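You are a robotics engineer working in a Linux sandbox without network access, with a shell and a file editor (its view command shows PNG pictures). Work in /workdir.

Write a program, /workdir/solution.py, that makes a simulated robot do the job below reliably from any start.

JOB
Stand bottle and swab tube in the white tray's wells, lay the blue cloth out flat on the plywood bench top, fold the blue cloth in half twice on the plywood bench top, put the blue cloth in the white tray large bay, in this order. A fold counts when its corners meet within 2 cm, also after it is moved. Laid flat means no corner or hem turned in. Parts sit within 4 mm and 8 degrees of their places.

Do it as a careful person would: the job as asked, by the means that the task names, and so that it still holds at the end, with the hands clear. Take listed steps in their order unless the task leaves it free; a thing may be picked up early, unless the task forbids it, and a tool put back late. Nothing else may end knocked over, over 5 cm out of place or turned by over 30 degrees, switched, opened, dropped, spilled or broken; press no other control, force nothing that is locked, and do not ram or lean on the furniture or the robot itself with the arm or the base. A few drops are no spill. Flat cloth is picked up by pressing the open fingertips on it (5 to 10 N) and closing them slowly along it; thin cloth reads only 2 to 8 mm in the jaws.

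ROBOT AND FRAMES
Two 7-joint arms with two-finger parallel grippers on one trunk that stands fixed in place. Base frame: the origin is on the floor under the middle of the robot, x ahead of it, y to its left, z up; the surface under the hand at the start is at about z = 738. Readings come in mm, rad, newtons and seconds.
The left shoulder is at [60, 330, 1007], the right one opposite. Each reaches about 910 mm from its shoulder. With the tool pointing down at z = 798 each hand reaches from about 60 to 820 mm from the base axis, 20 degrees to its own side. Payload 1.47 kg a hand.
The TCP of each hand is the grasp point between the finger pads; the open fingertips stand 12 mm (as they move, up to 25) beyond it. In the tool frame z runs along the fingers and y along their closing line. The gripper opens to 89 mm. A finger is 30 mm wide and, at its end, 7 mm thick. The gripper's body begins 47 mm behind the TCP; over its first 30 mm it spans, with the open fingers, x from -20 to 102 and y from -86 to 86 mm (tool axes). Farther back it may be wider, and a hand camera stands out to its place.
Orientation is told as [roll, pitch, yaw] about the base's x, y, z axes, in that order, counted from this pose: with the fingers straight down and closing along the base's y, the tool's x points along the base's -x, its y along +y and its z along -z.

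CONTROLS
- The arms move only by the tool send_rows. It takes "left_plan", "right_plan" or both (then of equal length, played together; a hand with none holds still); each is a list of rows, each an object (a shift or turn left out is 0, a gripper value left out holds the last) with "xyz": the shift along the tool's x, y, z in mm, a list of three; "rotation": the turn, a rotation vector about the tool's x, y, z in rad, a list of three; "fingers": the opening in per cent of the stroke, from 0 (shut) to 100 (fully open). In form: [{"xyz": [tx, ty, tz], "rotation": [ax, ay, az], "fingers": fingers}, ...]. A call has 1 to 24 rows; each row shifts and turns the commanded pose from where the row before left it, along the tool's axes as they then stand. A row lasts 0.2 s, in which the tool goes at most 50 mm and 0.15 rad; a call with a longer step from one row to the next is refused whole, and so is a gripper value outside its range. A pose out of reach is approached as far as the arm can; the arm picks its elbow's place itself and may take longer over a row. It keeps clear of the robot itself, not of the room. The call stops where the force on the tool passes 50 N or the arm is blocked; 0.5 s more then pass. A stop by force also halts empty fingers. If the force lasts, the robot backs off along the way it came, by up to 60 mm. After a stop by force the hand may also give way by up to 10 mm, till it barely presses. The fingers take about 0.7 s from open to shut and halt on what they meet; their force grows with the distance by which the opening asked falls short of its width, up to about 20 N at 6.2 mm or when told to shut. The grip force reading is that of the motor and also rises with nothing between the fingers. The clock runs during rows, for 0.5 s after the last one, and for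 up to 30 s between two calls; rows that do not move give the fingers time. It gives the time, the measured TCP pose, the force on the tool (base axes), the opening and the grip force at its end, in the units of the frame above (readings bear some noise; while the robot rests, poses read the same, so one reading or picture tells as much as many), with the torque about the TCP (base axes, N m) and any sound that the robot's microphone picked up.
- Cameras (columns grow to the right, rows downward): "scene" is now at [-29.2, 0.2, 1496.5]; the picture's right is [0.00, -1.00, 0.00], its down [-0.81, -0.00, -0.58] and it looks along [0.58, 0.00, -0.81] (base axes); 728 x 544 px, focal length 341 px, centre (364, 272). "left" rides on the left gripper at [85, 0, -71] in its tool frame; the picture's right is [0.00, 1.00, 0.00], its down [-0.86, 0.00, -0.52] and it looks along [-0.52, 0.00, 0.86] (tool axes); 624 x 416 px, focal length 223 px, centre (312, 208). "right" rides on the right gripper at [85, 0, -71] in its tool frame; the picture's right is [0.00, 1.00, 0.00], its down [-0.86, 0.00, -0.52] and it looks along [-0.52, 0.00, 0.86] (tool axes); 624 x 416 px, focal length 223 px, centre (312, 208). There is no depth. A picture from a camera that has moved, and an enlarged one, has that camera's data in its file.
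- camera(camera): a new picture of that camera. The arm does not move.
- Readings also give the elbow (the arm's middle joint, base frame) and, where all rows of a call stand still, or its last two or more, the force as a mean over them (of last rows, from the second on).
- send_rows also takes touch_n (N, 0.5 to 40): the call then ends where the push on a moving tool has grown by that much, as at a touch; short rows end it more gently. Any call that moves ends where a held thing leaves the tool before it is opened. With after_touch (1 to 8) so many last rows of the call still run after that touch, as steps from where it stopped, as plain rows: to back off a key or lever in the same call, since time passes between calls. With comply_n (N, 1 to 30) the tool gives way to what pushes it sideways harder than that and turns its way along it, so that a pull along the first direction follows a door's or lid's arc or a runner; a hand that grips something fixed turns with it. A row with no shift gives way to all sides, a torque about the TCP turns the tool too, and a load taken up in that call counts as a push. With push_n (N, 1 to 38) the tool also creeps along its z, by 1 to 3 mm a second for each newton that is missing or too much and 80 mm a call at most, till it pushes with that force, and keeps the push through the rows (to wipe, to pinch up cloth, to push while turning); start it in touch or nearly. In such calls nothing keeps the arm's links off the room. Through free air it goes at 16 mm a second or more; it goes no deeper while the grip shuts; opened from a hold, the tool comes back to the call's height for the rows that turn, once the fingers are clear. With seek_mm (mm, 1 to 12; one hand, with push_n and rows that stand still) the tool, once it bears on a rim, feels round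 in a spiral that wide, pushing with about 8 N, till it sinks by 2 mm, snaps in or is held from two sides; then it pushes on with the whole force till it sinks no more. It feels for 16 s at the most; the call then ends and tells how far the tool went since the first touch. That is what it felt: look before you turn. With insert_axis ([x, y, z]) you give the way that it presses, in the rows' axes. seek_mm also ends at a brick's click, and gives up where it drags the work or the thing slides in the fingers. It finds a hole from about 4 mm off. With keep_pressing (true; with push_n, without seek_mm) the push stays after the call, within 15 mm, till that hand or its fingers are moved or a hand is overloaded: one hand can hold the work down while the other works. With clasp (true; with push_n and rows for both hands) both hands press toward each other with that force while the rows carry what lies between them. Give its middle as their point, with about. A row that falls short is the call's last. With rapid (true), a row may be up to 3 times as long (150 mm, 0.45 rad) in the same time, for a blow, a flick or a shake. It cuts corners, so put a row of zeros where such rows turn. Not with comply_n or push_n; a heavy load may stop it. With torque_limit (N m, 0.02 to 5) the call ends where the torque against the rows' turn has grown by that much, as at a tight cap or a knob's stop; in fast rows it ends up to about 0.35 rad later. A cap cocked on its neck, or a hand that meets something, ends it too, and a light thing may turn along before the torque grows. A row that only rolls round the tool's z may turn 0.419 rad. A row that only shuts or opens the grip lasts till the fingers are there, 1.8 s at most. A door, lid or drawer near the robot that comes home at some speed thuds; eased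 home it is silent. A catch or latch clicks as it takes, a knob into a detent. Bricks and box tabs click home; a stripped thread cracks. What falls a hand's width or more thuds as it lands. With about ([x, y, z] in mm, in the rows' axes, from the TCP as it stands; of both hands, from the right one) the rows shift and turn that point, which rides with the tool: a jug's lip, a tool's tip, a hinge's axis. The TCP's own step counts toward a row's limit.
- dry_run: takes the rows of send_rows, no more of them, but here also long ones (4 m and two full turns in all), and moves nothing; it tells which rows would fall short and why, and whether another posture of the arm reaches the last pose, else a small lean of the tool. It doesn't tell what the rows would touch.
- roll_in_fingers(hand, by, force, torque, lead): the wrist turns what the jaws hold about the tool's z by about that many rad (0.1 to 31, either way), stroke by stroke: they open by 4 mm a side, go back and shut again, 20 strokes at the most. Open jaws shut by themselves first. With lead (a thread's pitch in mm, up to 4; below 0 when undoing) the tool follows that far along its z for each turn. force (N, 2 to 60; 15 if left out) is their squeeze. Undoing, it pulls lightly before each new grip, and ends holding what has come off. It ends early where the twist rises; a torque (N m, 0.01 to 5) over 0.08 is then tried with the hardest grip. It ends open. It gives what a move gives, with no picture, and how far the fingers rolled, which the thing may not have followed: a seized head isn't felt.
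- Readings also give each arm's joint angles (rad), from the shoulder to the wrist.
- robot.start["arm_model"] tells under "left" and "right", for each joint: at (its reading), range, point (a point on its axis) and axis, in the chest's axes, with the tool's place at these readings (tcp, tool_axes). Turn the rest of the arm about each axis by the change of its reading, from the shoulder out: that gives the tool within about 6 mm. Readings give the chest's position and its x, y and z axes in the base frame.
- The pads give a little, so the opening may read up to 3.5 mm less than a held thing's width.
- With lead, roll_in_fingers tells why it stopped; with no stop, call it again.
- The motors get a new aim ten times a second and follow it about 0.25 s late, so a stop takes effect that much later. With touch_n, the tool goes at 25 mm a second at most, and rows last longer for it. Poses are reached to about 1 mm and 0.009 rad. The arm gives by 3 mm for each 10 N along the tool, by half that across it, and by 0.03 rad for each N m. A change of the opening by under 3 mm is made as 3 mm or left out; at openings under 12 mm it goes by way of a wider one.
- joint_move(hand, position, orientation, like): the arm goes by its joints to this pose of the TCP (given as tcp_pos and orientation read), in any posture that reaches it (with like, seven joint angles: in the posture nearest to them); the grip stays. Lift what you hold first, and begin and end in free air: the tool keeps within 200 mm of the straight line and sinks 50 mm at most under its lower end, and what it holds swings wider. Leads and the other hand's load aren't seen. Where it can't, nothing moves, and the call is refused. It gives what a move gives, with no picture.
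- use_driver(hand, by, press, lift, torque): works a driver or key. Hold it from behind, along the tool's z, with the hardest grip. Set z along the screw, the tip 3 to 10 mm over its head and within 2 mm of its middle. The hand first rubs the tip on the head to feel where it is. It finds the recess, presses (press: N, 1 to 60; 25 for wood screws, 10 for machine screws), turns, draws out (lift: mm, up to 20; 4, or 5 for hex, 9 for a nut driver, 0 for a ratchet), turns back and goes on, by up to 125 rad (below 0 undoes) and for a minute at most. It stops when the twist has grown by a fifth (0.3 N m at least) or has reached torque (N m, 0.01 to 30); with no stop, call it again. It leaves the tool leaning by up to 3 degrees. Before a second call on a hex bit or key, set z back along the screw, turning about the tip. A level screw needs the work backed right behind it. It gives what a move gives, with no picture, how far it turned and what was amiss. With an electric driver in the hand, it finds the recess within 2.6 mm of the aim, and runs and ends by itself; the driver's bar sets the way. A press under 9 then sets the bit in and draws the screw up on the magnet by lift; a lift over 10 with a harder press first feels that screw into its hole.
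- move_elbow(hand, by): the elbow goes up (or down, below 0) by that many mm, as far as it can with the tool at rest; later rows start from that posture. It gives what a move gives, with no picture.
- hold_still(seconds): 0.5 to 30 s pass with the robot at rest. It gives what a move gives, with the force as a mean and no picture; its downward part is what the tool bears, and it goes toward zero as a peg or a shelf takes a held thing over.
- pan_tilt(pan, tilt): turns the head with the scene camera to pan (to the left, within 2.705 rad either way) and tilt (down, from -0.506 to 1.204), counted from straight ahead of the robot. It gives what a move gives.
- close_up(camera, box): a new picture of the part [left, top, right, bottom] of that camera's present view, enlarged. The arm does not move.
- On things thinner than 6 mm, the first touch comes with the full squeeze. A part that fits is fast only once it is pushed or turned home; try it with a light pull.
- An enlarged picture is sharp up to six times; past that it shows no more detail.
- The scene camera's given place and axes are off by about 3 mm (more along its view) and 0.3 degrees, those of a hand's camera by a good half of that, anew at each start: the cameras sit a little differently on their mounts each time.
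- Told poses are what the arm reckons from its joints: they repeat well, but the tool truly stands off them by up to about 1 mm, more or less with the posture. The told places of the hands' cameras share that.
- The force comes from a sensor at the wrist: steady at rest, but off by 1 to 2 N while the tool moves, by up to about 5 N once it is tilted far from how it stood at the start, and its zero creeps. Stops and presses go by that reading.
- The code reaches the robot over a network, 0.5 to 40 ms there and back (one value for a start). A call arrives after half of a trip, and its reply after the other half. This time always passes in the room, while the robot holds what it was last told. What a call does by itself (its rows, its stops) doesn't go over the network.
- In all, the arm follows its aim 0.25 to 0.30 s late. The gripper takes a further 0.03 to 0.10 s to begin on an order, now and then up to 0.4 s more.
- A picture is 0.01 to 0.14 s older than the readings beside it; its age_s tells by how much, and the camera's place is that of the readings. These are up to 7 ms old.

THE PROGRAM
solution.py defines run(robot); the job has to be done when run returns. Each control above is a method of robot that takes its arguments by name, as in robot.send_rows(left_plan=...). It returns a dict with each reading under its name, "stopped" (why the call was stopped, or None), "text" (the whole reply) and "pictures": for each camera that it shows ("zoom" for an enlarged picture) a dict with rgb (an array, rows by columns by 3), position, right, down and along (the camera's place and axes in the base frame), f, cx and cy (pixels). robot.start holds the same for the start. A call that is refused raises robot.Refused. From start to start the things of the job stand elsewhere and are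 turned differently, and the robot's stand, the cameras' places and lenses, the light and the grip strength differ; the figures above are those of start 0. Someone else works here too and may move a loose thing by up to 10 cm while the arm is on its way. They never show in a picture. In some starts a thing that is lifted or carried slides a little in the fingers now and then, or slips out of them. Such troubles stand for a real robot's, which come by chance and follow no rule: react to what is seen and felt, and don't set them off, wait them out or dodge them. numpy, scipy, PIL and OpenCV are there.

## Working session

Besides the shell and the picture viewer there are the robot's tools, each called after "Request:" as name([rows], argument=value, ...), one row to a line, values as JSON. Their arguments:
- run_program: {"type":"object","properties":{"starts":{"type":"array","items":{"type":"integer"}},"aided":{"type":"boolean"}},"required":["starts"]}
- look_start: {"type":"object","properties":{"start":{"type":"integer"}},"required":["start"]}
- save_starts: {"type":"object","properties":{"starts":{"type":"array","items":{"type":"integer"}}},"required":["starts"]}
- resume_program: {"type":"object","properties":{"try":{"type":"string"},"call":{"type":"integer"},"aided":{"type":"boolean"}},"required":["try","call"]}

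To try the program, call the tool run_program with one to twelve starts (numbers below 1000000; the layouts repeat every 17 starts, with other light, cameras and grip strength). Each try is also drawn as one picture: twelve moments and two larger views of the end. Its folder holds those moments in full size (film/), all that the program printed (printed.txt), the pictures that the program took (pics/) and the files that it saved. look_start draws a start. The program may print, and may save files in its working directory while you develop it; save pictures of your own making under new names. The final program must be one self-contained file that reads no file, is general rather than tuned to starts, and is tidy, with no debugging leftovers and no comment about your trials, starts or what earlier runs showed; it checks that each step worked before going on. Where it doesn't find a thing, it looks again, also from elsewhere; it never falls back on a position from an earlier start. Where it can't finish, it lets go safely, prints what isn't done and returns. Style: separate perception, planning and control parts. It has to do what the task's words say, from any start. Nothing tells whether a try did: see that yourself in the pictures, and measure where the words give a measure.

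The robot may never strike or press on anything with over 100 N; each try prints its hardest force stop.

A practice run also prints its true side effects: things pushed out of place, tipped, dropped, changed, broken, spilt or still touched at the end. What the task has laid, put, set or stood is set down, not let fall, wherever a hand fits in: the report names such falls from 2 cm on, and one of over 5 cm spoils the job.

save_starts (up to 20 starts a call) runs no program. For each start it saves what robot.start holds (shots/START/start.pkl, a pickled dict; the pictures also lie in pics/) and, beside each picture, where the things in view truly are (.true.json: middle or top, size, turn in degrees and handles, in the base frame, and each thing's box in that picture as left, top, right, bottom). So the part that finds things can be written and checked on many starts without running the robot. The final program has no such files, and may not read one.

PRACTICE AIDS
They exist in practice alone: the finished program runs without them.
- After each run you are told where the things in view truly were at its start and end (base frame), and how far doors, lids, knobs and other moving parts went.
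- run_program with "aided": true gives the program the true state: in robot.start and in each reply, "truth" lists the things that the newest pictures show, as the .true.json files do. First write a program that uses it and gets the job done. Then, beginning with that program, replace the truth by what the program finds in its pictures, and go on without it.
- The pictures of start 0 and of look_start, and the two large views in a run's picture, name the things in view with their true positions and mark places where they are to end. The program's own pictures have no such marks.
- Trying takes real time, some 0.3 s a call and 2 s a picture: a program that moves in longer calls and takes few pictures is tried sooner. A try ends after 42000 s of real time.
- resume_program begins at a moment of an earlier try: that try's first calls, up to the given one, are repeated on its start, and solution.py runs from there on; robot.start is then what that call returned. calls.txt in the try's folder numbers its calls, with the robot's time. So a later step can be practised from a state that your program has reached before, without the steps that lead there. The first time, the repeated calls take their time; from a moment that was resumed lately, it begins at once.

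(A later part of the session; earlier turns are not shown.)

```bash
cd /workdir && cat src/f_plan_cloth.py src/i_job_cloth.py
```

```text
# Where to pinch the cloth, and which way is to lead there when it is laid down again.
# The fingers close along that direction.
Pinch = namedtuple('Pinch', 'point lead')
# How the cloth is laid: where the fingertips end, the way that they go and the length that hangs from them.
Lay = namedtuple('Lay', 'end direction length')
# A hand's part in a carry: its pinch, its side of the lead (1 left, -1 right) and its camera's (1 out, -1 in).
Share = namedtuple('Share', 'pinch side camera')
Carry = namedtuple('Carry', 'shares lay')


def reaching(arm, tip, R, axis=None):
    """The pose with the shut fingertips at `tip`, leaning (about `axis`) as far as the arm's reach demands."""
    lean = np.cross(level(tip - arm.shoulder), UP)
    if axis is not None:
        lean = axis * np.sign(axis @ lean)

    def cost(angle):
        wrist = tip - (WRIST_LENGTH + fingertip(0)) * (turn(lean * angle) @ R[:, 2]) - arm.shoulder
        return max(0, norm(wrist) - 680) + max(0, wrist[2] - 350) + 40 * angle

    R = turn(lean * min(np.arange(0, 0.85 if axis is None else 0.5, 0.08), key=cost)) @ R
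    return Pose(tip - R[:, 2] * fingertip(0), R)


def pinching_axes(share, lead, span):
    """The tool's axes for a pinch; hands that work close together lean apart."""
    outward = left_of(lead) * share.side
    tilt = max(0.0, (170 - span) / 300) if span else 0.0
    return tool_axes(-UP * np.cos(tilt) - outward * np.sin(tilt), outward * share.camera)


def pinch_pose(arm, share, span, opening):
    """The open fingers on the cloth."""
    R = pinching_axes(share, share.pinch.lead, span)
    R = reaching(arm, share.pinch.point, R, R[:, 1]).R
    tip = share.pinch.point - R[:, 2] * fingertip(opening)
    return Pose(at_height(tip, share.pinch.point[2] + finger_depth(R, opening)), R)


def holding_pose(arm, share, span, middle, lead):
    """A hand's pose when the held edge has this middle and faces `lead`."""
    return reaching(arm, middle + left_of(lead) * share.side * span / 2, pinching_axes(share, lead, span))


def held_edge(shares):
    """The middle, lead and span of what these hands pinch."""
    first, last = shares[0], shares[-1]
    if len(shares) == 1:
        return first.pinch.point, first.pinch.lead, 0.0
    along = first.pinch.point - last.pinch.point
    return last.pinch.point + along / 2, -left_of(level(along)) * first.side, norm(along)


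def approach_poses(arm, share, span):
    """From high up and off to the side down to where the hand camera checks the pinch."""
    pose = pinch_pose(arm, share, span, 0)
    aside = left_of(share.pinch.lead) * share.side * (max(0, 330 - span) / 2 if span else 0)
    return [arm.staging(shifted(pose, aside), share.pinch.point[2] + TRAVEL_HEIGHT), shifted(pose, UP * 85)]


def lifting_course(start, lead, lay):
    """The middle and lead of the held edge, from the bench up to where the cloth hangs over its new place."""
    swing = wrap(bearing(lay.direction) - bearing(lead))
    shift, height = lay.end - lay.direction * lay.length / 2 - start, lay.length + 30
    return [(start + shift * way + UP * height * rise, heading(bearing(lead) + swing * turned))
            for way, rise, turned in ((0, 0.15, 0), (0.4, 0.65, 0), (0.7, 1, 0.25), (0.9, 1, 0.5), (1, 1, 0.75), (1, 1, 1))]


def laying_course(lay, release=18.0):
    """The held edge is drawn well ahead before it sinks, so that the cloth lies down taut."""
    length = lay.length
    steps = ((length + 70, length + 16), (length - 40, length - 22), (length / 2 - 45, length / 2), (22, 55), (0, release))
    return [(lay.end - lay.direction * before + UP * height, lay.direction) for before, height in steps]


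def arm_points(arm, q):
    """Points along the forearm and the hand's body."""
    tool, joints, _ = arm.forward(q)
    return np.vstack([np.linspace(joints[3], joints[4], 6), np.linspace(joints[4], tool.p - 120 * tool.R[:, 2], 3)])


def rate_carry(arms, shares, lay, known):
    """The best camera sides for these shares, and how hard the carry then is on the arms."""
    start, lead, span = held_edge(list(shares.values()))
    course = lifting_course(start, lead, lay) + laying_course(lay)
    chosen, paths, total = {}, [], 0.0
    for hand, share in shares.items():
        arm, options = arms[hand], []
        for camera in (1,) if 0 < span < 270 else (-1, 1):
            option = share._replace(camera=camera)
            poses = approach_poses(arm, option, span) + [pinch_pose(arm, option, span, 0)]
            key = hand, share.side, camera
            if key not in known:
                tracks = [arm.track(q, poses) for q in arm.postures(poses[0])]
                known[key] = sorted(((strain, postures[-1]) for postures, strain in tracks), key=lambda t: t[0])[:2]
            tilt = 2 * abs(poses[-1].R[2, 0])
            for first, q in known[key]:
                if first < 10:
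                    postures, strain = arm.track(q, [holding_pose(arm, option, span, *step) for step in course])
                    options.append((max(first, strain) + tilt, option, [q] + postures))
        if not options:
            return np.inf, None
        strain, chosen[hand], postures = min(options, key=lambda option: option[0])
        paths.append([arm_points(arm, q) for q in postures])
        total += strain
    if len(paths) == 2:
        gap = min(np.linalg.norm(a[:, None] - b, axis=2).min() for a, b in zip(*paths))
        total += max(0, 145 - gap) / 5
    return total, Carry(chosen, lay)


def plan_carry(arms, pinches, lays):
    """Which hands take these pinches, and which of the (cost, lay) pairs they lay the cloth to; None if none can."""
    if len(pinches) == 1:
        casts = [{hand: Share(pinches[0], 1, 1)} for hand in SIDE]
    else:
        side = np.sign((pinches[0].point - pinches[1].point) @ left_of(pinches[0].lead + pinches[1].lead))
        casts = [{first: Share(pinches[0], side, 1), second: Share(pinches[1], -side, 1)}
                 for first, second in itertools.permutations(SIDE)]
    lead = held_edge(list(casts[0].values()))[1]
    lays = [(cost + 0.4 * abs(wrap(bearing(lay.direction) - bearing(lead))), lay) for cost, lay in lays]
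    best, least, known = None, 9.0, {}
    for cost, lay in sorted(lays, key=lambda option: option[0])[:6]:
        for shares in casts:
            if cost + 0.5 < least:
                strain, carry = rate_carry(arms, shares, lay, known)
                if cost + strain < least:
                    best, least = carry, cost + strain
    return best


def bench_lays(arms, bench, tray, length, width, directions=None):
    """Places for the cloth on the free plywood beside the tray, each with a cost for being awkward to reach."""
    room = bench.coordinates(tray.outline())[1].min() - 45
    handy = at_height((arms['left'].shoulder + arms['right'].shoulder) / 2 + AHEAD * 400, bench.corner[2])
    if directions is None:
        directions = [heading(bearing(bench.ahead) + angle) for angle in np.arange(12) * np.pi / 6]
    lays, full = [], length + 45
    for direction in directions:
        cosine, sine = abs(direction @ bench.ahead), abs(direction @ left_of(bench.ahead))
        deep, wide = (full * cosine + width * sine) / 2, (full * sine + width * cosine) / 2
        ahead, left = bench.coordinates(handy)
        middle = bench.place(max(ahead, deep + 22), min(max(left, wide + 15), room - wide))
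        tail = [middle - direction * full / 2 + left_of(direction) * side * width / 2 for side in (1, -1)]
        reach = min(max(apart(point, arms[hand].shoulder) for hand, point in zip(SIDE, points)) for points in (tail, tail[::-1]))
        lays.append((max(0, reach - 620) / 50, Lay(middle + direction * (length - full / 2 - 5), direction, length)))
    return lays


def hanging_length(span):
    """How far the cloth hangs down from a corner and a second point this far along its edge."""
    return float(np.hypot(CLOTH_SIDE - 42, max(0, CLOTH_SIDE - 40 - span)))


def trust(corner):
    """How much a corner of the outline looks like one of the cloth's own, lying open."""
    off = (corner.angle - np.pi / 2) / (0.3 if corner.angle > np.pi / 2 else 0.5)
    return float(np.exp(-off ** 2 - (max(corner.bluntness - 2.5, 0) / 3) ** 2) * min(1, 0.3 + min(corner.runs) / 90))


def corner_pinch(corner, edge, inset):
    """A pinch inside a corner, with one of its edges leading."""
    along = corner.edges[edge]
    inward = left_of(along) * (1, -1)[edge]
    return Pinch(corner.point + inward * inset + along * (18 + max(0, inset / np.tan(max(corner.angle, 0.6)))), -inward)


def spreading_options(cloth, inset=23.0):
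    """Ways to take hold of a cloth that is not yet flat, the most promising first."""
    options = []
    for a, b in itertools.permutations(cloth.corners, 2):
        along, span = level(b.point - a.point), apart(a.point, b.point)
        facing = min(a.edges[0] @ along, -b.edges[1] @ along)
        if 150 < span < 1.07 * CLOTH_SIDE and facing > (0.6 if span > 230 else 0.85):
            joined = a.runs[0] > span - 20
            plausible = 0.35 if joined and span < 0.9 * CLOTH_SIDE else 0.4 + 0.6 * span / CLOTH_SIDE
            options.append((np.sqrt(trust(a) * trust(b)) * facing * plausible, 'pair',
                            [corner_pinch(a, 0, inset), corner_pinch(b, 1, inset)]))
    for corner in cloth.corners:
        for edge, way in enumerate((1, -1)):
            run = min(corner.runs[edge], CLOTH_SIDE) - 18
            middle, along = fit_line(cloth.stretch(corner.index, way * (run - 14), way * (run + 14)))
            inward = left_of(along) * way
            on_edge = Pinch(middle + inward * inset, -inward)
            if run > 105 and corner.runs[edge] < 1.07 * CLOTH_SIDE:
                options.append((trust(corner) * (0.2 + 0.5 * run / CLOTH_SIDE), 'edge', [corner_pinch(corner, edge, inset), on_edge]))
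        inward = level(corner.edges[0] + corner.edges[1])
        options.append((0.05 + 0.1 * trust(corner), 'single', [Pinch(corner.point + inward * 34, -inward)]))
    return sorted(options, key=lambda option: -option[0])


P = {}


class ClothHands:
    """Pinches the cloth off the bench, lets it hang and lays it down again, with one hand or both."""

    def __init__(self, place, carry):
        self.body, self.eyes = place.body, place.eyes
        self.shares, self.lay = carry
        self.start, self.lead, self.span = held_edge(list(self.shares.values()))

    def paths(self, course):
        return {hand: [holding_pose(self.body.arms[hand], share, self.span, *step) for step in course]
                for hand, share in self.shares.items()}

    def holds(self):
        return all(self.body.opening(hand) > 0.6 for hand in self.shares)

    def approach(self, opening):
        body = self.body
        onward = self.paths(lifting_course(self.start, self.lead, self.lay) + laying_course(self.lay))
        paths = {hand: approach_poses(body.arms[hand], share, self.span) for hand, share in self.shares.items()}
        for hand, share in self.shares.items():
            body.prepare(hand, paths[hand] + [pinch_pose(body.arms[hand], share, self.span, 0)] + onward[hand])
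        return body.follow(paths, opening=opening, settle=1) is None

    def aim(self, points):
        """Moves the pinches to these points."""
        self.shares = {hand: share._replace(pinch=share.pinch._replace(point=points[hand]))
                       for hand, share in self.shares.items()}
        self.start, self.lead, self.span = held_edge(list(self.shares.values()))

    def check_aim(self, cloth):
        """Corrects the pinches by the hand cameras; tells whether the cloth still lies there."""
        shifts = {hand: cloth_shift(self.eyes.look(hand, share.pinch.point + CIRCLE * 90), cloth, share.pinch.point)
                  for hand, share in self.shares.items()}
        log('shift', shifts)
        if any(shift is None for shift in shifts.values()) and has_moved(self.eyes.look('scene'), cloth):
            note('The cloth has moved.')
            return False
        self.aim({hand: share.pinch.point + (0 if shifts[hand] is None else shifts[hand]) for hand, share in self.shares.items()})
        return True

    def pinch(self, opening, force):
        """Presses the open fingertips on the cloth and closes them along it; tells whether all hands hold it."""
        body = self.body
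        poses = {hand: pinch_pose(body.arms[hand], share, self.span, opening) for hand, share in self.shares.items()}
        body.follow({hand: [shifted(pose, UP * 22)] for hand, pose in poses.items()}, opening=opening, step=30)
        body.follow({hand: [pose] for hand, pose in poses.items()}, step=5, touch_n=force)
        body.send({hand: [{}, {}, {'fingers': 1200 / STROKE}] for hand in poses}, push_n=force)
        body.send({hand: [{'xyz': [0, 0, -0.25 * force]}, {'xyz': [0, 0, -0.01]}, {'fingers': 0}] for hand in poses})
        return self.holds()

    def carry(self, course, step):
        """Goes through a course to its end, also if the cloth slips on the way."""
        paths = self.paths(course)
        for _ in range(3):
            if not has_slipped(self.body.follow(paths, step=step)):
                break
            hand = next(iter(paths))
            gaps = [norm(pose.p - self.body.pose(hand).p) for pose in paths[hand]]
            paths = {hand: poses[min(int(np.argmin(gaps)) + 1, len(poses) - 1):] for hand, poses in paths.items()}

    def lift(self):
        self.carry(lifting_course(self.start, self.lead, self.lay), 35)

    def stretch(self):
        """Draws the hands apart until the held edge is taut."""
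        if len(self.shares) == 2 and self.holds():
            self.span = 1.12 * CLOTH_SIDE
            self.body.follow(self.paths(lifting_course(self.start, self.lead, self.lay)[-1:]), step=4, touch_n=2.2)
            tips = [pose.p + pose.R[:, 2] * fingertip(0) for pose in map(self.body.pose, self.shares)]
            self.span = apart(*tips) - 5

    def shake(self):
        plans = {}
        for hand in self.shares:
            way = self.body.pose(hand).R.T @ self.lay.direction
            plans[hand] = [{'xyz': (way * s).tolist()} for s in (40, -80, 80, -80, 80, -80, 40, 0, 0, 0, 0, 0)]
        log('shake', self.body.send(plans, rapid=True))

    def lay_down(self, variant):
        release = {'a': 18, 'b': 40, 'c': 6}[variant]
        course = laying_course(self.lay, release)
        self.carry(course[:1], 30)
        self.carry(course[1:], 25)
        peek(self, 'pre')
        end, ahead = course[-1]
        if variant == 'c':
            away = [(end + ahead * along + UP * up, ahead) for along, up in ((0, 0), (5, 0), (10, 0), (10, 50), (10, 100))]
            opening = [27, 50, 66, 66, 66]
        else:
            away = [(end + ahead * along + UP * up, ahead) for along, up in ((10, 0), (20, 0), (28, 0), (30, 42), (30, 90))]
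            opening = [27, 50, 60, 60, 60]
        self.body.follow(self.paths(away), opening=opening, step=26)
        peek(self, 'post')


class ClothTask:
    """Lays the cloth out flat, folds it twice and puts it into the tray's large bay."""

    def __init__(self, place):
        self.place, self.body, self.eyes = place, place.body, place.eyes

    def locate(self):
        place = self.place
        for _ in range(3):
            cloth = find_cloth(place.overview(), self.body.table + 2, place.on_bench)
            if cloth is not None:
                return find_cloth(self.eyes.look('scene', cloth.middle + CIRCLE * 300), self.body.table + 2, place.on_bench) or cloth
        raise Failure('the cloth is not in sight')

    def shake_out(self, cloth, options):
        """Hangs the cloth from the first of these holds that can be reached, and lays it down drawn out."""
        body, place = self.body, self.place
        for score, name, pinches in options:
            span = apart(pinches[0].point, pinches[-1].point)
            length, width = {'single': (400, 170), 'edge': (hanging_length(span), 300), 'pair': (290, CLOTH_SIDE)}[name]
            carry = plan_carry(body.arms, pinches, bench_lays(body.arms, place.bench, place.tray, length, width))
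            if carry is not None:
                break
            log('cannot', name, score, [p.point for p in pinches])
        else:
            raise Failure('the cloth lies out of reach')
        hands = ClothHands(place, carry)
        record(cloth, name, score, carry)
        if hands.approach(60) and hands.check_aim(cloth):
            ok = hands.pinch(P['opening'], P['force'])
            log('pinched', [body.opening(h) for h in hands.shares])
            if not ok:
                note('missed', [body.opening(h) for h in hands.shares])
                body.grip(hands.shares, 40)
                return
            hands.lift()
            hands.stretch()
            hung(hands)
            if P['shake']:
                hands.shake()
                hung(hands)
            hands.lay_down(P['release'])
```

```bash
cd /workdir && cat src/g_control.py src/z_dev.py dev/x3.py dev/mk.sh dev/ed.py dev/seq.py
```

```text
# ======================================================================================
# Control
# ======================================================================================

class Body:
    """Moves the arms and takes pictures."""

    ROWS_PER_CALL = 24
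    EASY = 0.8

    def __init__(self, robot):
        self.robot = robot
        self.readings = robot.start
        chest = np.array(robot.start['chest position'], float)
        self.arms = {hand: ArmModel(hand, robot.start['arm_model'][hand], chest) for hand in SIDE}
        self.table = NOMINAL_TABLE

    def pose(self, hand):
        angles = self.readings[hand + '_orientation']
        return Pose(np.array(self.readings[hand + '_tcp_pos'], float),
                    Rotation.from_euler('xyz', angles).as_matrix() @ TOOL_AT_ZERO)

    def joints(self, hand):
        return np.array(self.readings[hand + '_joint angles'], float)

    def opening(self, hand):
        return float(self.readings[hand + '_opening'])

    def force(self, hand):
        return np.array(self.readings[hand + '_wrist_force'], float)

    def send(self, plans, **options):
        """Plays rows for one or both hands; returns why they were stopped, or None."""
        for first in range(0, len(next(iter(plans.values()))), self.ROWS_PER_CALL):
            part = {hand + '_plan': rows[first:first + self.ROWS_PER_CALL] for hand, rows in plans.items()}
            self.readings = self.robot.send_rows(**part, **options)
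            if self.readings['stopped']:
                return self.readings['stopped']
        return None

    def follow(self, paths, step=45.0, opening=None, settle=0, **options):
        """Leads the hands together through their poses; an opening may be given for each pose."""
        last = {hand: self.pose(hand) for hand in paths}
        plans = {hand: [] for hand in paths}
        length = len(next(iter(paths.values())))
        openings = opening if isinstance(opening, list) else [opening] * length
        for index in range(length):
            count = max(steps_between(last[hand], paths[hand][index], step, 0.14) for hand in paths)
            for hand in paths:
                for pose in between(last[hand], paths[hand][index], count):
                    before = last[hand]
                    row = {'xyz': (before.R.T @ (pose.p - before.p)).tolist(),
                           'rotation': turn_vector(before.R.T @ pose.R).tolist()}
                    if openings[index] is not None:
                        row['fingers'] = 100 * min(openings[index], STROKE) / STROKE
                    plans[hand].append(row)
                    last[hand] = pose
        return self.send({hand: rows + [{}] * settle for hand, rows in plans.items()}, **options)

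    def move(self, hand, *poses, **options):
        return self.follow({hand: list(poses)}, **options)

    def grip(self, hands, opening, **options):
        return self.send({hand: [{'fingers': 100 * opening / STROKE}] for hand in hands}, **options)

    def rise(self, hands, height):
        """Lifts those hands that are lower to this height over the bench."""
        low = [hand for hand in hands if self.pose(hand).p[2] < self.table + height - 15]
        paths = {}
        for hand in low:
            pose = self.pose(hand)
            paths[hand] = [self.arms[hand].staging(pose, self.table + min(height, 160)),
                           self.arms[hand].staging(pose, self.table + height)]
        if paths:
            self.follow(paths)

    def swing(self, hand, pose, posture):
        """Changes an arm's posture by its joints, high over the bench."""
        self.rise([hand], TRAVEL_HEIGHT)
        angles = Rotation.from_matrix(pose.R @ TOOL_AT_ZERO).as_euler('xyz')
        self.readings = self.robot.joint_move(hand=hand, position=pose.p.tolist(),
                                              orientation=angles.tolist(), like=posture.tolist())

    def prepare(self, hand, poses):
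        """Gives the arm a posture from which it can go straight through all these poses."""
        arm = self.arms[hand]
        present = arm.track(self.joints(hand), poses)[1]
        if present > self.EASY:
            stage = arm.staging(poses[0], self.table + TRAVEL_HEIGHT)
            posture, strain = arm.best_start([stage] + poses)
            if strain < present - 0.2:
                self.swing(hand, stage, posture)

    def park(self, *hands):
        """Takes hands out to the sides, clear of the work and of the head camera's view."""
        paths = {}
        for hand in hands:
            pose = Pose(np.array([330.0, 480.0 * SIDE[hand], self.table + TRAVEL_HEIGHT]),
                        tool_axes(-UP, AHEAD - SIDE[hand] * left_of(AHEAD)))
            if norm(pose.p - self.pose(hand).p) > 30:
                paths[hand] = [pose]
        self.rise(list(paths), TRAVEL_HEIGHT)
        for hand, poses in paths.items():
            self.prepare(hand, poses)
        if paths:
            self.follow(paths)

    def touch_down(self, hand, depth, force=3.0):
        """Lowers a hand gently by up to `depth`; tells whether it met something."""
        stop = self.move(hand, shifted(self.pose(hand), -UP * depth), step=3.0, touch_n=force)
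        return stop is not None and not has_slipped(stop)


def has_slipped(stop):
    return stop is not None and 'left the tool' in stop


class Eyes:
    """Takes pictures of given places, with what is known of the cameras' errors taken out."""

    def __init__(self, robot, body):
        self.robot, self.body = robot, body
        self.at_start = {name: View(picture) for name, picture in robot.start['pictures'].items()}
        self.tool_at_start = {hand: body.pose(hand) for hand in SIDE}
        self.corrections = {name: np.zeros(3) for name in ('scene', 'left', 'right')}

    def box(self, camera, points):
        view = self.at_start[camera]
        if camera in SIDE:
            now, then = self.body.pose(camera), self.tool_at_start[camera]
            points = then.p + (points - now.p) @ now.R @ then.R.T
        pixels = view.project(points)
        middle = (pixels.min(axis=0) + pixels.max(axis=0)) / 2
        share = np.clip((np.ptp(pixels, axis=0) / view.size).max(), 0.2, 1)
        low = np.clip(middle - view.size * share / 2, 0, view.size * (1 - share))
        return [int(v) for v in np.r_[low, low + view.size * share]]

    def look(self, camera, points=None):
        """A view from a camera, enlarged on these points if any are given."""
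        if points is None:
            picture = self.robot.camera(camera=camera)['pictures'][camera]
        else:
            picture = self.robot.close_up(camera=camera, box=self.box(camera, np.asarray(points)))['pictures']['zoom']
        if camera not in SIDE:
            return View(picture, self.corrections[camera])
        tool = self.body.pose(camera)
        view = View(picture, tool.R @ self.corrections[camera])
        view.hide_gripper(tool)
        return view

    def calibrate(self, hand):
        """Corrects a hand camera's place by the shut fingertips, seen against the plywood."""
        tool = self.body.pose(hand)
        error = fingertip_error(self.look(hand, cube(tool.p + tool.R[:, 2] * 20, 40)), tool)
        if error is not None:
            self.corrections[hand] += tool.R.T @ error


# ---------------- dev harness
import pickle, time, traceback
np.set_printoptions(precision=1, suppress=True, linewidth=170)
class Spy:
    """Wraps the robot: saves pictures with the truth and logs calls."""
    def __init__(s, robot):
        s.r = robot; s.Refused = robot.Refused; s.k = 0; s.t0 = time.time(); s.truth = robot.start.get('truth'); s.calls = 0
        s.start = dict(robot.start); s.verbose = True; s.tag = ''
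        if 'left_tcp_pos' not in s.start: s.start.update(robot.hold_still(seconds=0.5))
        if len(s.start.get('pictures') or {}) < 3: s.start['pictures'] = {c: robot.camera(camera=c)['pictures'][c] for c in ('scene', 'left', 'right')}
        s.start.setdefault('arm_model', MODEL0); s.start.setdefault('chest position', [0, 0, 1006.8])
        s.last = s.start; s.log = open('log.txt', 'w')
    def thing(s, key):
        for t in s.truth or []:
            if key in t['name']: return t
    def say(s, *a):
        print('[%6.1f %4.0f]' % (s.last.get('time', 0), time.time() - s.t0), *a); print('   >>', *a, file=s.log, flush=True)
    def __getattr__(s, name):
        f = getattr(s.r, name)
        def call(**kw):
            t = time.time(); r = f(**kw); s.calls += 1
            if name in ('camera', 'close_up'):
                cam = kw['camera']; pic = r['pictures'][cam if name == 'camera' else 'zoom']; s.k += 1
                d = dict(pic); d['rgb'] = cv2.imencode('.png', pic['rgb'][:, :, ::-1])[1]
                d['truth'] = s.truth = r.get('truth'); d['state'] = {k: v for k, v in s.last.items() if k not in ('pictures', 'text', 'truth', 'arm_model')}
                d['table'] = getattr(getattr(s, 'body', None), 'table', None)
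                pickle.dump(d, open('snap%03d_%s%s.pkl' % (s.k, cam, s.tag), 'wb'))
                print(s.calls, name, cam, 'snap', s.k, 'wall %.1f' % (time.time() - t), file=s.log, flush=True)
            elif 'left_tcp_pos' in r:
                s.last = r
                hands = [h for h in SIDE if h + '_plan' in kw or kw.get('hand') == h]
                print(s.calls, name, 't=%.1f wall %.1f' % (r['time'], time.time() - t), {k: (len(v) if k.endswith('plan') else v) for k, v in kw.items() if k not in ('like', 'orientation', 'position')}, (r['stopped'] or '')[:120], file=s.log)
                for h in hands: print('      ', h, r[h + '_tcp_pos'], 'F', r[h + '_wrist_force'], 'o', r[h + '_opening'], r[h + '_grasp_force'], 'q', np.round(r[h + '_joint angles'], 1).tolist(), file=s.log)
                for l in r['text'].split('\n'):
                    if any(w in l for w in ('short', 'sound', 'thud', 'left the', 'slid', 'slip')) and 'none' not in l.lower(): print('       !', l[:260], file=s.log)
                s.log.flush()
            return r
        return call


def start_dev(robot):
    global note, log, record, hung, peek, SPY
    spy = SPY = Spy(robot); note = spy.say
    def log(*a): print('   >>', *a, file=spy.log, flush=True)
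    def record(cloth, name, score, carry):
        t = spy.thing('cloth'); pts = [sh.pinch.point for sh in carry.shares.values()]
        near = ['%d:%.0f' % (np.argmin(d), d.min()) for d in [np.linalg.norm((np.array(t['own_corners']) - p)[:, :2], axis=1) for p in pts]] if t else ''
        log('#%d' % spy.k, 'A %.2f' % (cloth.area / CLOTH_SIDE ** 2), t and t['lies_open'], name, '%.2f' % score, ''.join(h[0] for h in carry.shares), *near, 'dir %.0f' % np.degrees(bearing(carry.lay.direction)))
        pickle.dump({'name': name, 'score': score, 'pinches': [tuple(sh.pinch) for sh in carry.shares.values()], 'lay': tuple(carry.lay)}, open('act%03d.pkl' % spy.k, 'wb'))
    def hung(hands):
        log('hung span', hands.span, [hands.body.opening(h) for h in hands.shares])
        spy.tag = '_hung'; hands.eyes.look('scene', hands.lay.end - hands.lay.direction * 150 + UP * 150 + CIRCLE * 330); spy.tag = ''
    def peek(hands, tag):
        if len(hands.shares) == 2:
            h = next(iter(hands.shares)); tool = hands.body.pose(h)
            spy.tag = '_' + tag; hands.eyes.look(h, cube(at_height(tool.p, hands.body.table + 15), 55)); spy.tag = ''
    place = Workplace(spy); spy.body = place.body
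    return spy, place

LAYOUTS = [[565.0, -233.0], [597.0, -334.0], [579.0, -156.0], [484.0, -222.0], [552.0, -158.0], [567.0, -228.0], [656.0, -151.0], [622.0, -159.0], [583.0, -224.0], [539.0, -197.0], [591.0, -226.0], [588.0, -188.0], [579.0, -142.0], [639.0, -135.0], [559.0, -216.0], [518.0, -154.0], [558.0, -215.0]]
def layout_of(robot):
    c = [t for t in robot.start["truth"] if "cloth" in t["name"]][0]["centre"][:2]
    return int(np.argmin(np.linalg.norm(np.array(LAYOUTS) - c, axis=1)))
STARTS = {}
def run(robot):
    spy, place = start_dev(robot)
    try:
        n = layout_of(robot)
        P['opening'], inset, P['force'] = [(48, 23, 7), (64, 30, 7), (78, 34, 7), (64, 30, 4)][ORDER.index(n) % 4]
        print(P)
        place.survey()
        note('items', [ItemTask(place, kind).run() for kind in (BOTTLE, TUBE)])
        task = ClothTask(place); rng = np.random.default_rng(n); out = []
        for k in range(10):
            cloth = task.locate(); options = spreading_options(cloth, inset)
            if k == 0: options = [o for o in options if o[1] == 'single']
            P['release'] = rng.choice(list('abc')); P['shake'] = cloth.area > 0.7 * CLOTH_SIDE ** 2 and rng.random() < 0.6; log('P', P)
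            print(spy.thing('cloth')['lies_open'], P['release'] + 's' * bool(P['shake']), end=' ')
            task.shake_out(cloth, options)
        cloth = task.locate(); note('end', spy.thing('cloth')['lies_open'])
    except Exception:
        print(traceback.format_exc()[-700:])
ORDER = [0, 1, 2, 3, 5, 8, 9, 10, 13, 14, 15, 16]
cd /workdir; cat src/[a-y]_*.py dev/model0.py src/z_dev.py dev/$1.py > solution.py; python -m py_compile solution.py; date
import glob
def sub(key,a,b):
    f=glob.glob('/workdir/src/'+key+'_*.py')[0] if len(key)==1 else key
    s=open(f).read(); assert s.count(a)==1,(f,s.count(a),a); open(f,'w').write(s.replace(a,b))
def block(key,start,end,new):
    f=glob.glob('/workdir/src/'+key+'_*.py')[0] if len(key)==1 else key
    s=open(f).read(); assert s.count(start)==1,(f,s.count(start),start); i=s.index(start); j=len(s) if end is None else s.index(end,i+1)
    open(f,'w').write(s[:i]+new+s[j:])
"""seq.py run starts... : plan views at each action"""
import sys,os; sys.path.insert(0,'dev')
from lib import *
def planview(f,half=260,cell=None,px=230,centre=None,marks=True):
    d=snap(f); v=View(d); z=d['table']+2; t=thing(d,'cloth')
    if centre is None:
        cl=find_cloth(v,z,lambda p:True); centre=cl.middle if cl else np.array([500,0,z])
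    cell=2*half/px; pl=Plan(centre-half,centre+half,z,cell)
    src=cv2.GaussianBlur(d['rgb'],(0,0),max(0.3,cell*0.35))
    im=np.ascontiguousarray(v.sample(src,pl.points).transpose(1,0,2)[::-1,::-1]); n=im.shape[0]-1
    def P(p): c=(np.array(p)[:2]-pl.low)/cell; return int(round(n-c[1])),int(round(n-c[0]))
    if t and marks:
        for i,c in enumerate(t['own_corners']):
            q=P(v.ground(v.project(np.array(c)),z)); cv2.circle(im,q,2,(255,0,0),-1)
    return im,P
if __name__=='__main__':
    run=sys.argv[1]; px=int(sys.argv[2]); rows=[]
    for s in sys.argv[3:]:
        s,_,rng=s.partition(':')
        D=f'runs/{run}_start{s}'; row=[]; last=None
        for a in sorted(glob.glob(D+'/act*.pkl')):
            k=int(a[-7:-4]); act=pickle.load(open(a,'rb'))
            if last is not None and len(last)==len(act['pinches']) and apart(last[0][0],act['pinches'][0][0])<4: continue
            last=act['pinches']
            while not os.path.exists(D+'/snap%03d_scene.pkl'%k): k-=1
            im,P=planview(D+'/snap%03d_scene.pkl'%k,px=px)
            for p,n in act['pinches']: cv2.arrowedLine(im,P(p-n*23),P(p+n*23),(255,255,0),1,tipLength=0.2)
            row.append((im,f"{s}#{k} {act['name']} {np.degrees(bearing(act['lay'][1])):.0f}"))
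        row.append((planview(sorted(glob.glob(D+'/snap*_scene.pkl'))[-1],px=px)[0],'end'))
        if rng: a,b=rng.split('-'); row=row[int(a):int(b)]
        rows.append(row)
    n=min(max(map(len,rows)),1900//px); ims=[];labs=[]
    for r in rows:
        while len(r)%n: r.append((r[0][0]*0,''))
        ims+=[i for i,l in r]; labs+=[l for i,l in r]
    grid(ims,n,px,labs=labs)
```

```bash
cd /workdir && cat src/b_perception.py
```

```text
# ======================================================================================
# Perception
# ======================================================================================

# What the things look like, at their nominal size. An item is a stack of bands
# (from, to, radius at both ends, colour), foot first.
Kind = namedtuple('Kind', 'name colour length radius bands well_side well_radius side_grip top_grip')
BOTTLE = Kind('bottle', 'orange', 119.0, 18.2,
              ((0, 29, 18, 18, 'orange'), (29, 73, 18.2, 18.2, 'white'), (73, 83, 18, 18, 'orange'),
               (83, 93, 18, 10.5, 'orange'), (93, 119, 10, 10, 'white')), 1, 21.8, 70.0, 84.0)
TUBE = Kind('swab tube', 'green', 80.0, 12.5,
            ((0, 24.5, 12, 12, 'green'), (24.5, 63.5, 12.5, 12.5, 'white'), (63.5, 67.5, 12, 12, 'green'),
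             (67.5, 80, 12.9, 12.9, 'white')), -1, 17.0, 53.0, 63.0)
TRAY_LENGTH, TRAY_WIDTH, TRAY_HEIGHT, TRAY_FLOOR = 300.0, 222.0, 29.0, 4.0
WELL_AHEAD, WELL_ASIDE, WELL_TOP, WELL_WALL, BAY_BEHIND = 110.0, 51.0, 24.0, 2.8, 37.0
NOMINAL_TABLE = 738.0

Item = namedtuple('Item', 'foot axis scale score')
CIRCLE = np.array([heading(a) for a in np.linspace(0, 2 * np.pi, 24, endpoint=False)])


class Tray(namedtuple('Tray', 'centre ahead scale')):
    """The tray; `ahead` points from its large bay toward its wells."""

    def place(self, ahead, aside):
        return self.centre + self.scale * (ahead * self.ahead + aside * left_of(self.ahead))

    def well(self, kind):
        return self.place(WELL_AHEAD, WELL_ASIDE * kind.well_side)

    def bay(self):
        return self.place(-BAY_BEHIND, 0)

    def outline(self):
        return np.array([self.place(a * (TRAY_LENGTH / 2 - 12) + 12 * c[0], b * (TRAY_WIDTH / 2 - 12) + 12 * c[1])
                         for a, b in itertools.product((-1, 1), repeat=2) for c in CIRCLE[::2]])

    def distance(self, p):
        """How far a point lies outside the tray, seen from above; below zero inside."""
        d = np.asarray(p) - self.centre
        out = np.abs([d @ self.ahead, d @ left_of(self.ahead)]) - self.scale * np.array([TRAY_LENGTH, TRAY_WIDTH]) / 2
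        return norm(np.maximum(out, 0)) + min(out.max(), 0)


class Bench(namedtuple('Bench', 'corner ahead')):
    """The plywood top, by its front right corner and the direction away from its front edge."""

    def place(self, ahead, left):
        return self.corner + ahead * self.ahead + left * left_of(self.ahead)

    def coordinates(self, p):
        d = np.asarray(p) - self.corner
        return d @ self.ahead, d @ left_of(self.ahead)


def ramp(value, width):
    return np.clip(value / width, -1, 1)


class View:
    """A picture with its camera, and how much each pixel speaks for (+1) or against (-1) a colour."""

    def __init__(self, picture, correction=(0, 0, 0)):
        self.position = np.array(picture['position'], float) + correction
        self.axes = np.array([picture['right'], picture['down'], picture['along']], float)
        self.focal = float(picture['f'])
        self.centre = np.array([picture['cx'], picture['cy']]) - 0.5
        self.rgb = cv2.GaussianBlur(np.asarray(picture['rgb'], np.float32), (0, 0), 0.8)
        self.size = np.array(self.rgb.shape[1::-1])
        log = np.log(self.rgb + 8)
        self.red, self.blue = log[..., 0] - log[..., 1], log[..., 2] - log[..., 1]
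        self.light = log.max(axis=2)
        self.hidden = np.zeros(self.light.shape, bool)
        self.sample_wood(np.s_[:, :])

    def hide_gripper(self, tool):
        """Leaves the hand's own black fingers and white body out of all evidence."""
        body, fingers = np.zeros((2,) + self.light.shape, np.uint8)
        def box(front, half, ends):
            return self.project(tool.p + np.array(list(itertools.product((-20, front), (-half, half), ends))) @ tool.R.T)
        paint(body, box(24, 90, (-90, -44)), 1)
        paint(fingers, box(19, 90, (-50, 30)), 1)
        black = (self.light < self.wood[2] - 0.55) & (np.abs(self.red - 0.1) < 0.27) & (self.blue < 0.12)
        self.hidden = cv2.dilate(body | (fingers & black), disc(3)) > 0
        self.sample_wood(np.s_[:, :])

    def sample_wood(self, region):
        """Takes the plywood's colour in a region as the reference for all other colours."""
        red, blue, light = self.red[region], self.blue[region], self.light[region]
        warm = (red - blue > 0.25) & (red > -0.05) & (light > np.log(70)) & ~self.hidden[region]
        if warm.sum() > 0.05 * warm.size > 0:
            self.wood = [float(np.median(channel[warm])) for channel in (red, blue, light)]
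        elif not hasattr(self, 'wood'):
            self.wood = [0.2, -0.4, 5.0]

    def evidence(self, colour, region=np.s_[:, :]):
        red, blue, light = self.red[region], self.blue[region], self.light[region]
        wood_red, wood_blue, wood_light = self.wood
        if colour == 'blue':
            value = np.minimum(ramp(blue - red - 0.2, 0.15), ramp(blue - 0.08, 0.08))
        elif colour == 'orange':
            value = ramp(red - wood_red + 0.35 * np.maximum(wood_blue - blue, 0) - 0.17, 0.08)
        elif colour == 'green':
            in_the_open = np.minimum(ramp(wood_red - red - 0.36, 0.12), ramp(-0.05 - blue, 0.08))
            lit_by_wood = np.minimum(ramp(wood_red - red - 0.2, 0.08), ramp(wood_blue + 0.08 - blue, 0.08))
            value = np.maximum(in_the_open, lit_by_wood)
        elif colour == 'white':
            warmth = wood_red - wood_blue
            value = np.minimum.reduce([ramp(0.68 * warmth - (red - blue), 0.12 * warmth), ramp(red + 0.16, 0.06),
                                       ramp(0.16 - blue, 0.08), ramp(light - wood_light + 0.8, 0.2)])
        elif colour == 'dark':
            value = ramp(wood_light - light - 0.75, 0.25)
        else:
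            value = np.minimum.reduce([ramp(0.2 - np.abs(red - wood_red), 0.05),
                                       ramp(0.35 - np.abs(blue - wood_blue), 0.1), ramp(light - wood_light + 0.6, 0.1)])
        return np.where(self.hidden[region], 0, value).astype(np.float32)

    def project(self, points):
        d = (np.asarray(points) - self.position) @ self.axes.T
        return self.centre + self.focal * d[..., :2] / np.maximum(d[..., 2:], 1)

    def ground(self, pixels, z):
        """Where the rays through these pixels meet the level z."""
        d = (np.asarray(pixels, float) - self.centre) / self.focal
        rays = d @ self.axes[:2] + self.axes[2]
        return self.position + rays * (z - self.position[2]) / np.minimum(rays[..., 2:], -1e-3)

    def region(self, points):
        """The part of the picture that holds these points, as slices."""
        pixels = self.project(points)
        low = np.clip(np.floor(pixels.min(axis=0)), 0, self.size - 2).astype(int)
        high = np.clip(np.ceil(pixels.max(axis=0)), low + 2, self.size).astype(int)
        return np.s_[low[1]:high[1], low[0]:high[0]]

    def sample(self, image, points):
        """An image's values where a two-dimensional array of points is seen; zero out of view."""
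        return cv2.remap(image, self.project(points).astype(np.float32), None, cv2.INTER_LINEAR)


def cube(centre, half):
    return np.asarray(centre) + half * np.array(list(itertools.product((-1, 1), repeat=3)))


class Plan:
    """A level grid, to see pictures as from above."""

    def __init__(self, low, high, z, cell):
        self.low, self.z, self.cell = np.array(low[:2], float), z, cell
        counts = np.round((np.array(high[:2]) - self.low) / cell).astype(int) + 1
        self.points = self.place(np.stack(np.meshgrid(*map(np.arange, counts)), axis=-1))

    def place(self, cells):
        xy = self.low + self.cell * np.asarray(cells, float)
        return np.concatenate([xy, np.full(xy.shape[:-1] + (1,), self.z)], axis=-1)

    def fill(self, polygon):
        image = np.zeros(self.points.shape[:2], np.uint8)
        cells = (np.asarray(polygon)[:, :2] - self.low) / self.cell
        cv2.fillPoly(image, [np.round(cells * 16).astype(np.int32)], 1, shift=4)
        return image


def blobs(mask, smallest):
    """The outlines of a mask's blobs, largest first."""
    contours = cv2.findContours(mask.astype(np.uint8), cv2.RETR_EXTERNAL, cv2.CHAIN_APPROX_NONE)[0]
    return [c[:, 0] for c in sorted(contours, key=cv2.contourArea, reverse=True) if cv2.contourArea(c) >= smallest]


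def disc(size):
    return cv2.getStructuringElement(cv2.MORPH_ELLIPSE, (size, size))


def paint(image, pixels, value):
    """Fills the convex hull of these pixels."""
    hull = cv2.convexHull(np.round(np.clip(pixels, -2e4, 2e4) * 16).astype(np.int32))
    cv2.fillConvexPoly(image, hull, value, shift=4)


def climb(score, start, steps, rounds=2):
    """The parameters near `start` with the highest score."""
    best = np.array(start, float)
    for count in range(rounds):
        simplex = np.vstack([np.zeros(len(best)), np.eye(len(best))]) * (-0.5) ** count
        result = minimize(lambda x: -score(best + x * steps), simplex[0], method='Nelder-Mead',
                          options={'initial_simplex': simplex, 'xatol': 0.03, 'fatol': 1e-3, 'maxfev': 130})
        best = best + result.x * steps
    return best, -result.fun


class ItemMatcher:
    """Scores poses of a bottle or tube by how well its bands cover the colours in a picture."""

    def __init__(self, view, kind, near, reach):
        self.view, self.kind = view, kind
        region = view.region(cube(near, reach))
        view.sample_wood(region)
        self.origin = np.array([region[1].start, region[0].start])
        colour, white = view.evidence(kind.colour, region), view.evidence('white', region)
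        seen = view.evidence('blue', region) < 0
        self.gain = np.stack([0 * colour, colour * seen, 0.6 * white * seen,
                              -np.maximum(colour, 0), -0.3 * np.maximum(white, 0)]).reshape(5, -1)
        self.labels = np.zeros(colour.shape, np.uint8)

    def draw(self, foot, axis, scale):
        """Labels the bands 1 and 2, and a rim round them 3 and 4."""
        across = unit(np.cross(axis, UP if abs(axis[2]) < 0.7 else AHEAD))
        circle = CIRCLE[:, :2] @ np.array([across, np.cross(axis, across)])
        eye = (self.view.position - foot) @ axis / scale
        bands = sorted(self.kind.bands, key=lambda band: -max(band[0] - eye, eye - band[1]))
        self.labels[:] = 0
        for grow, offset in ((4, 2), (0, 0)):
            for start, end, first, second, colour in bands:
                points = np.vstack([axis * (start - grow) + circle * (first + grow),
                                    axis * (end + grow) + circle * (second + grow)])
                paint(self.labels, self.view.project(foot + scale * points) - self.origin,
                      offset + (2 if colour == 'white' else 1))
        return self.labels

    def score(self, foot, axis, scale):
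        labels = self.draw(foot, axis, scale).ravel()
        covered = np.flatnonzero(labels)
        pixels_per_mm = self.view.focal / max((self.near - self.view.position) @ self.view.axes[2], 40)
        area = 2 * self.kind.radius * self.kind.length * pixels_per_mm ** 2
        return float(self.gain[labels[covered], covered].sum()) / area - 8 * max(abs(scale - 1) - 0.03, 0)

    def fit(self, pose, start, steps, rounds=2):
        """Fits the parameters of pose(*parameters) -> foot, axis, scale; scores by the share that agrees."""
        foot, axis, _ = pose(*start)
        self.near = foot + axis * self.kind.length / 2
        best, _ = climb(lambda x: self.score(*pose(*x)), start, np.array(steps), rounds)
        labels = self.draw(*pose(*best)).ravel()
        covered = np.flatnonzero(labels)
        possible = np.sum(labels == 1) + 0.6 * np.sum(labels == 2)
        return Item(*pose(*best), float(self.gain[labels[covered], covered].sum()) / max(possible, 50))

    def lying(self, middle, direction, floor, rounds=2):
        def pose(x, y, angle, scale):
            axis = heading(angle)
            return np.array([x, y, floor + self.kind.radius]) - axis * self.kind.length * scale / 2, axis, scale
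        return self.fit(pose, [middle[0], middle[1], direction, 1], [5, 5, 0.15, 0.03], rounds)

    def standing(self, foot, scale, rounds=2):
        return self.fit(lambda x, y: (np.array([x, y, foot[2]]), UP, scale), foot[:2], [4, 4], rounds)

    def held(self, item, tool):
        """An item between the pads can only shift and swing in their plane."""
        def pose(across, along, swing):
            rotation = turn(tool.R[:, 1] * swing)
            foot = tool.p + rotation @ (item.foot - tool.p) + tool.R @ [across, 0, along]
            return foot, rotation @ item.axis, item.scale
        return self.fit(pose, [0, 0, 0], [3, 3, 0.08], 3)


def middle_of(item, kind):
    return item.foot + item.axis * kind.length * item.scale / 2


def is_upright(item):
    return item.axis[2] > 0.7


def find_item(view, kind, table, tray, allowed, scale=1.0):
    """The bottle or tube, lying or standing, wherever allowed(point) holds; None if not seen."""
    view.sample_wood(np.s_[:, :])
    mask = cv2.morphologyEx((view.evidence(kind.colour) > 0).astype(np.uint8), cv2.MORPH_OPEN, disc(3))
    spots = []
    for outline in blobs(mask, 8):
        points = view.ground(outline, table + kind.radius)
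        area = cv2.contourArea(points[:, :2].astype(np.float32))
        if 60 < area < 12 * kind.radius * kind.length and allowed(points.mean(axis=0)):
            spots.append((area, outline.mean(axis=0)))
    found = []
    for _, pixel in sorted(spots, key=lambda spot: -spot[0])[:4]:
        spot = view.ground(pixel, table + kind.radius)
        floor = table + (TRAY_FLOOR if tray.distance(spot) < 0 else 0)
        matcher = ItemMatcher(view, kind, spot + UP * 30, kind.length)
        matcher.near = spot
        first_band = kind.bands[0][1] / 2
        angle = max(np.arange(0, 2 * np.pi, 0.3), key=lambda a: matcher.score(spot - heading(a) * first_band, heading(a), 1))
        found.append(matcher.lying(spot + heading(angle) * (kind.length / 2 - first_band), angle, floor, 1))
        feet = [at_height(view.ground(pixel, floor + height), floor) for height in np.arange(10, kind.length, 9)]
        found.append(matcher.standing(max(feet, key=lambda foot: matcher.score(foot, UP, scale)), scale, 1))
    best = max(found, key=lambda item: item.score, default=None)
    return best if best and best.score > 0.3 else None


def refine_item(view, kind, item):
    """The item's place from a picture that shows it near where it is expected; None if it is not there."""
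    middle = middle_of(item, kind)
    matcher = ItemMatcher(view, kind, middle, 0.5 * kind.length + 25)
    if is_upright(item):
        better = matcher.standing(item.foot, item.scale, 3)
    else:
        better = matcher.lying(middle, bearing(item.axis), item.foot[2] - kind.radius, 3)
    return better if better.score > 0.25 and apart(middle_of(better, kind), middle) < 25 else None


def find_tray(view, table):
    """The white tray, by its outline and the dark wells at one end; None if not seen."""
    view.sample_wood(np.s_[:, :])
    plan = Plan((150, -450), (1000, 800), table + TRAY_HEIGHT / 2, 2.0)
    filled = np.maximum(view.evidence('white'), view.evidence('blue'))
    mask = cv2.morphologyEx((view.sample(view.evidence('white'), plan.points) > 0).astype(np.uint8),
                            cv2.MORPH_CLOSE, disc(5))
    best, best_score = None, 0.6
    for outline in blobs(mask, 3000)[:4]:
        centre, size, degrees = cv2.minAreaRect(outline)
        if not (260 < max(size) * plan.cell < 400 and 180 < min(size) * plan.cell < 300):
            continue
        centre, angle = plan.place(centre), np.radians(degrees) + (np.pi / 2 if size[0] < size[1] else 0)
        region = view.region(cube(centre, 210) * [1, 1, 0] + UP * table)
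        view.sample_wood(region)
        gain = np.maximum(view.evidence('white', region), np.minimum(filled[region], 0))
        image = np.zeros(gain.shape, np.uint8)

        def tray_at(x, y, direction, scale):
            return Tray(np.array([x, y, table]), heading(direction), scale)

        def score(parameters):
            outline = tray_at(*parameters).outline()
            image[:] = 0
            paint(image, view.project(np.vstack([outline + UP * 6, outline + UP * TRAY_HEIGHT]))
                  - [region[1].start, region[0].start], 1)
            return float(gain[image > 0].sum())

        area = max(1.0, cv2.contourArea(cv2.convexHull(view.project(tray_at(*centre[:2], angle, 1).outline()).astype(np.float32))))
        (x, y, angle, scale), value = climb(lambda p: score(p) / area, [*centre[:2], angle, 1], np.array([5, 5, 0.04, 0.03]))
        around = Tray(np.array([x, y, table]), heading(angle), 1.2 * scale).outline()
        on_wood = np.mean(view.sample(view.red - view.blue, around[None]) > 0.2) > 0.5
        if value > best_score and 0.88 < scale < 1.12 and on_wood:
            def darkness(tray):
                rings = [tray.well(kind) + CIRCLE * kind.well_radius * share + UP * 14
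                         for kind in (BOTTLE, TUBE) for share in (0.8, 1.0, 1.2)]
                return -view.sample(view.light, np.array(rings)).mean()
            best = max((tray_at(x, y, a, scale) for a in (angle, angle + np.pi)), key=darkness)
            best_score = value
    return best


def find_well(view, kind, guess, scale):
    """The middle of an empty well near a guess, by the edges of its dark ring; None if not there."""
    fine = np.array([heading(a) for a in np.linspace(0, 2 * np.pi, 72, endpoint=False)])
    toward_eye = fine @ level(view.position - guess) > 0
    outer_z, inner_z = np.where(toward_eye, TRAY_FLOOR, WELL_TOP), np.full(72, WELL_TOP)

    def contrasts(centres, size):
        radius = kind.well_radius * size
        def light(r, z):
            return view.sample(view.light, centres[:, None] + fine * r + UP * z[:, None])
        outer = light(radius + 1.2, outer_z) - light(radius - 1.2, outer_z)
        inner = light(radius - WELL_WALL - 1.2, inner_z) - light(radius - WELL_WALL + 1.2, inner_z)
        return np.clip(np.hstack([outer, inner[:, toward_eye]]), -0.35, 0.35)

    grid = Plan(guess - 16, guess + 16, guess[2], 1.0).points.reshape(-1, 3)
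    start = grid[np.argmax(contrasts(grid, scale).mean(axis=1))]
    (x, y, size), _ = climb(lambda p: 10 * contrasts(np.array([[p[0], p[1], guess[2]]]), p[2]).mean(),
                            [*start[:2], scale], np.array([0.7, 0.7, 0.03]))
    centre = np.array([x, y, guess[2]])
    return centre if np.mean(contrasts(centre[None], size) > 0.04) > 0.6 and abs(size - scale) < 0.1 else None


def find_bench(view, table, tray):
    """The plywood top, by its front edge and its right edge; None if not seen."""
    plan = Plan((100, -800), (900, 500), table, 2.0)
    view.sample_wood(view.region(cube(tray.centre, 330) * [1, 1, 0] + UP * table))
    mask = cv2.morphologyEx((view.sample(view.evidence('wood'), plan.points) > 0).astype(np.uint8), cv2.MORPH_OPEN, disc(3))
    outlines = blobs(cv2.morphologyEx(mask, cv2.MORPH_CLOSE, disc(3)), 20000)
    if not outlines:
        return None
    points = plan.place(outlines[0])

    def best_line(points, normals):
        """The line that most points lie on, among those that have the top on their inner side."""
        options = []
        for normal in normals:
            offsets = points @ normal
            outer = np.sort(offsets[offsets < offsets.min() + 120])
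            counts = np.searchsorted(outer, outer + 4) - np.arange(len(outer))
            options.append((counts.max(), outer[counts.argmax()] + 2, normal))
        return max(options, key=lambda option: option[0])

    inner = points[(points[:, 0] > 110) & (points[:, 0] < 890) & (np.abs(points[:, 1] + 150) < 640)]
    count, front, ahead = best_line(inner, [heading(a) for a in np.arange(-0.5, 0.5, 0.004)])
    other_count, right, left = best_line(inner, [left_of(ahead)])
    return Bench(ahead * front + left * right + UP * table, ahead) if min(count, other_count) > 40 else None


FINGERTIP_ROUNDING = 1.75


def fingertip_error(view, tool):
    """How far the camera truly sits from its told place, judged by the shut fingertips; None if unclear."""
    across, along = np.meshgrid(np.arange(-16, 16.01, 0.1), np.arange(-10, 14.01, 0.1))
    tip = tool.p + tool.R @ [FINGER_HALF_WIDTH, 0, fingertip(0)]
    light = view.sample(view.light, tip + across[..., None] * view.axes[0] + along[..., None] * view.axes[1])
    black = light < (np.percentile(light, 10) + np.percentile(light[:30], 50)) / 2
    rows = np.flatnonzero(black.sum(axis=1) > 60)
    if not len(rows) or not 30 < rows[0] < 170:
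        return None
    band = black[rows[0] + 10:rows[0] + 60]
    sideways = np.median([(across[0, row][0] + across[0, row][-1]) / 2 for row in band if row.any()])
    error = -sideways * view.axes[0] - (along[rows[0], 0] - FINGERTIP_ROUNDING) * view.axes[1]
    return error if norm(error) < 7 else None


def free_spot(view, bench, wish, clearance):
    """The point of bare plywood nearest to `wish` that has this much room round it."""
    plan = Plan(wish - 300, wish + 300, bench.corner[2], 4.0)
    view.sample_wood(view.region(plan.points[::20, ::20].reshape(-1, 3)))
    bare = cv2.morphologyEx((view.sample(view.evidence('wood'), plan.points) > 0).astype(np.uint8), cv2.MORPH_CLOSE, disc(3))
    bare[np.minimum(*bench.coordinates(plan.points)) < 0] = 0
    room = cv2.distanceTransform(bare, cv2.DIST_L2, 5) * plan.cell
    cost = np.linalg.norm(plan.points - wish, axis=2) + 20 * np.maximum(clearance - room, 0)
    return plan.points[np.unravel_index(cost.argmin(), cost.shape)]


def cloth_over(view, point, reach):
    """Whether blue cloth hides most of what lies within reach of a point."""
    rings = np.array([point + CIRCLE * r for r in np.linspace(0, reach, 6)])
    return np.mean(view.sample(view.evidence('blue'), rings) > 0) > 0.5
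```

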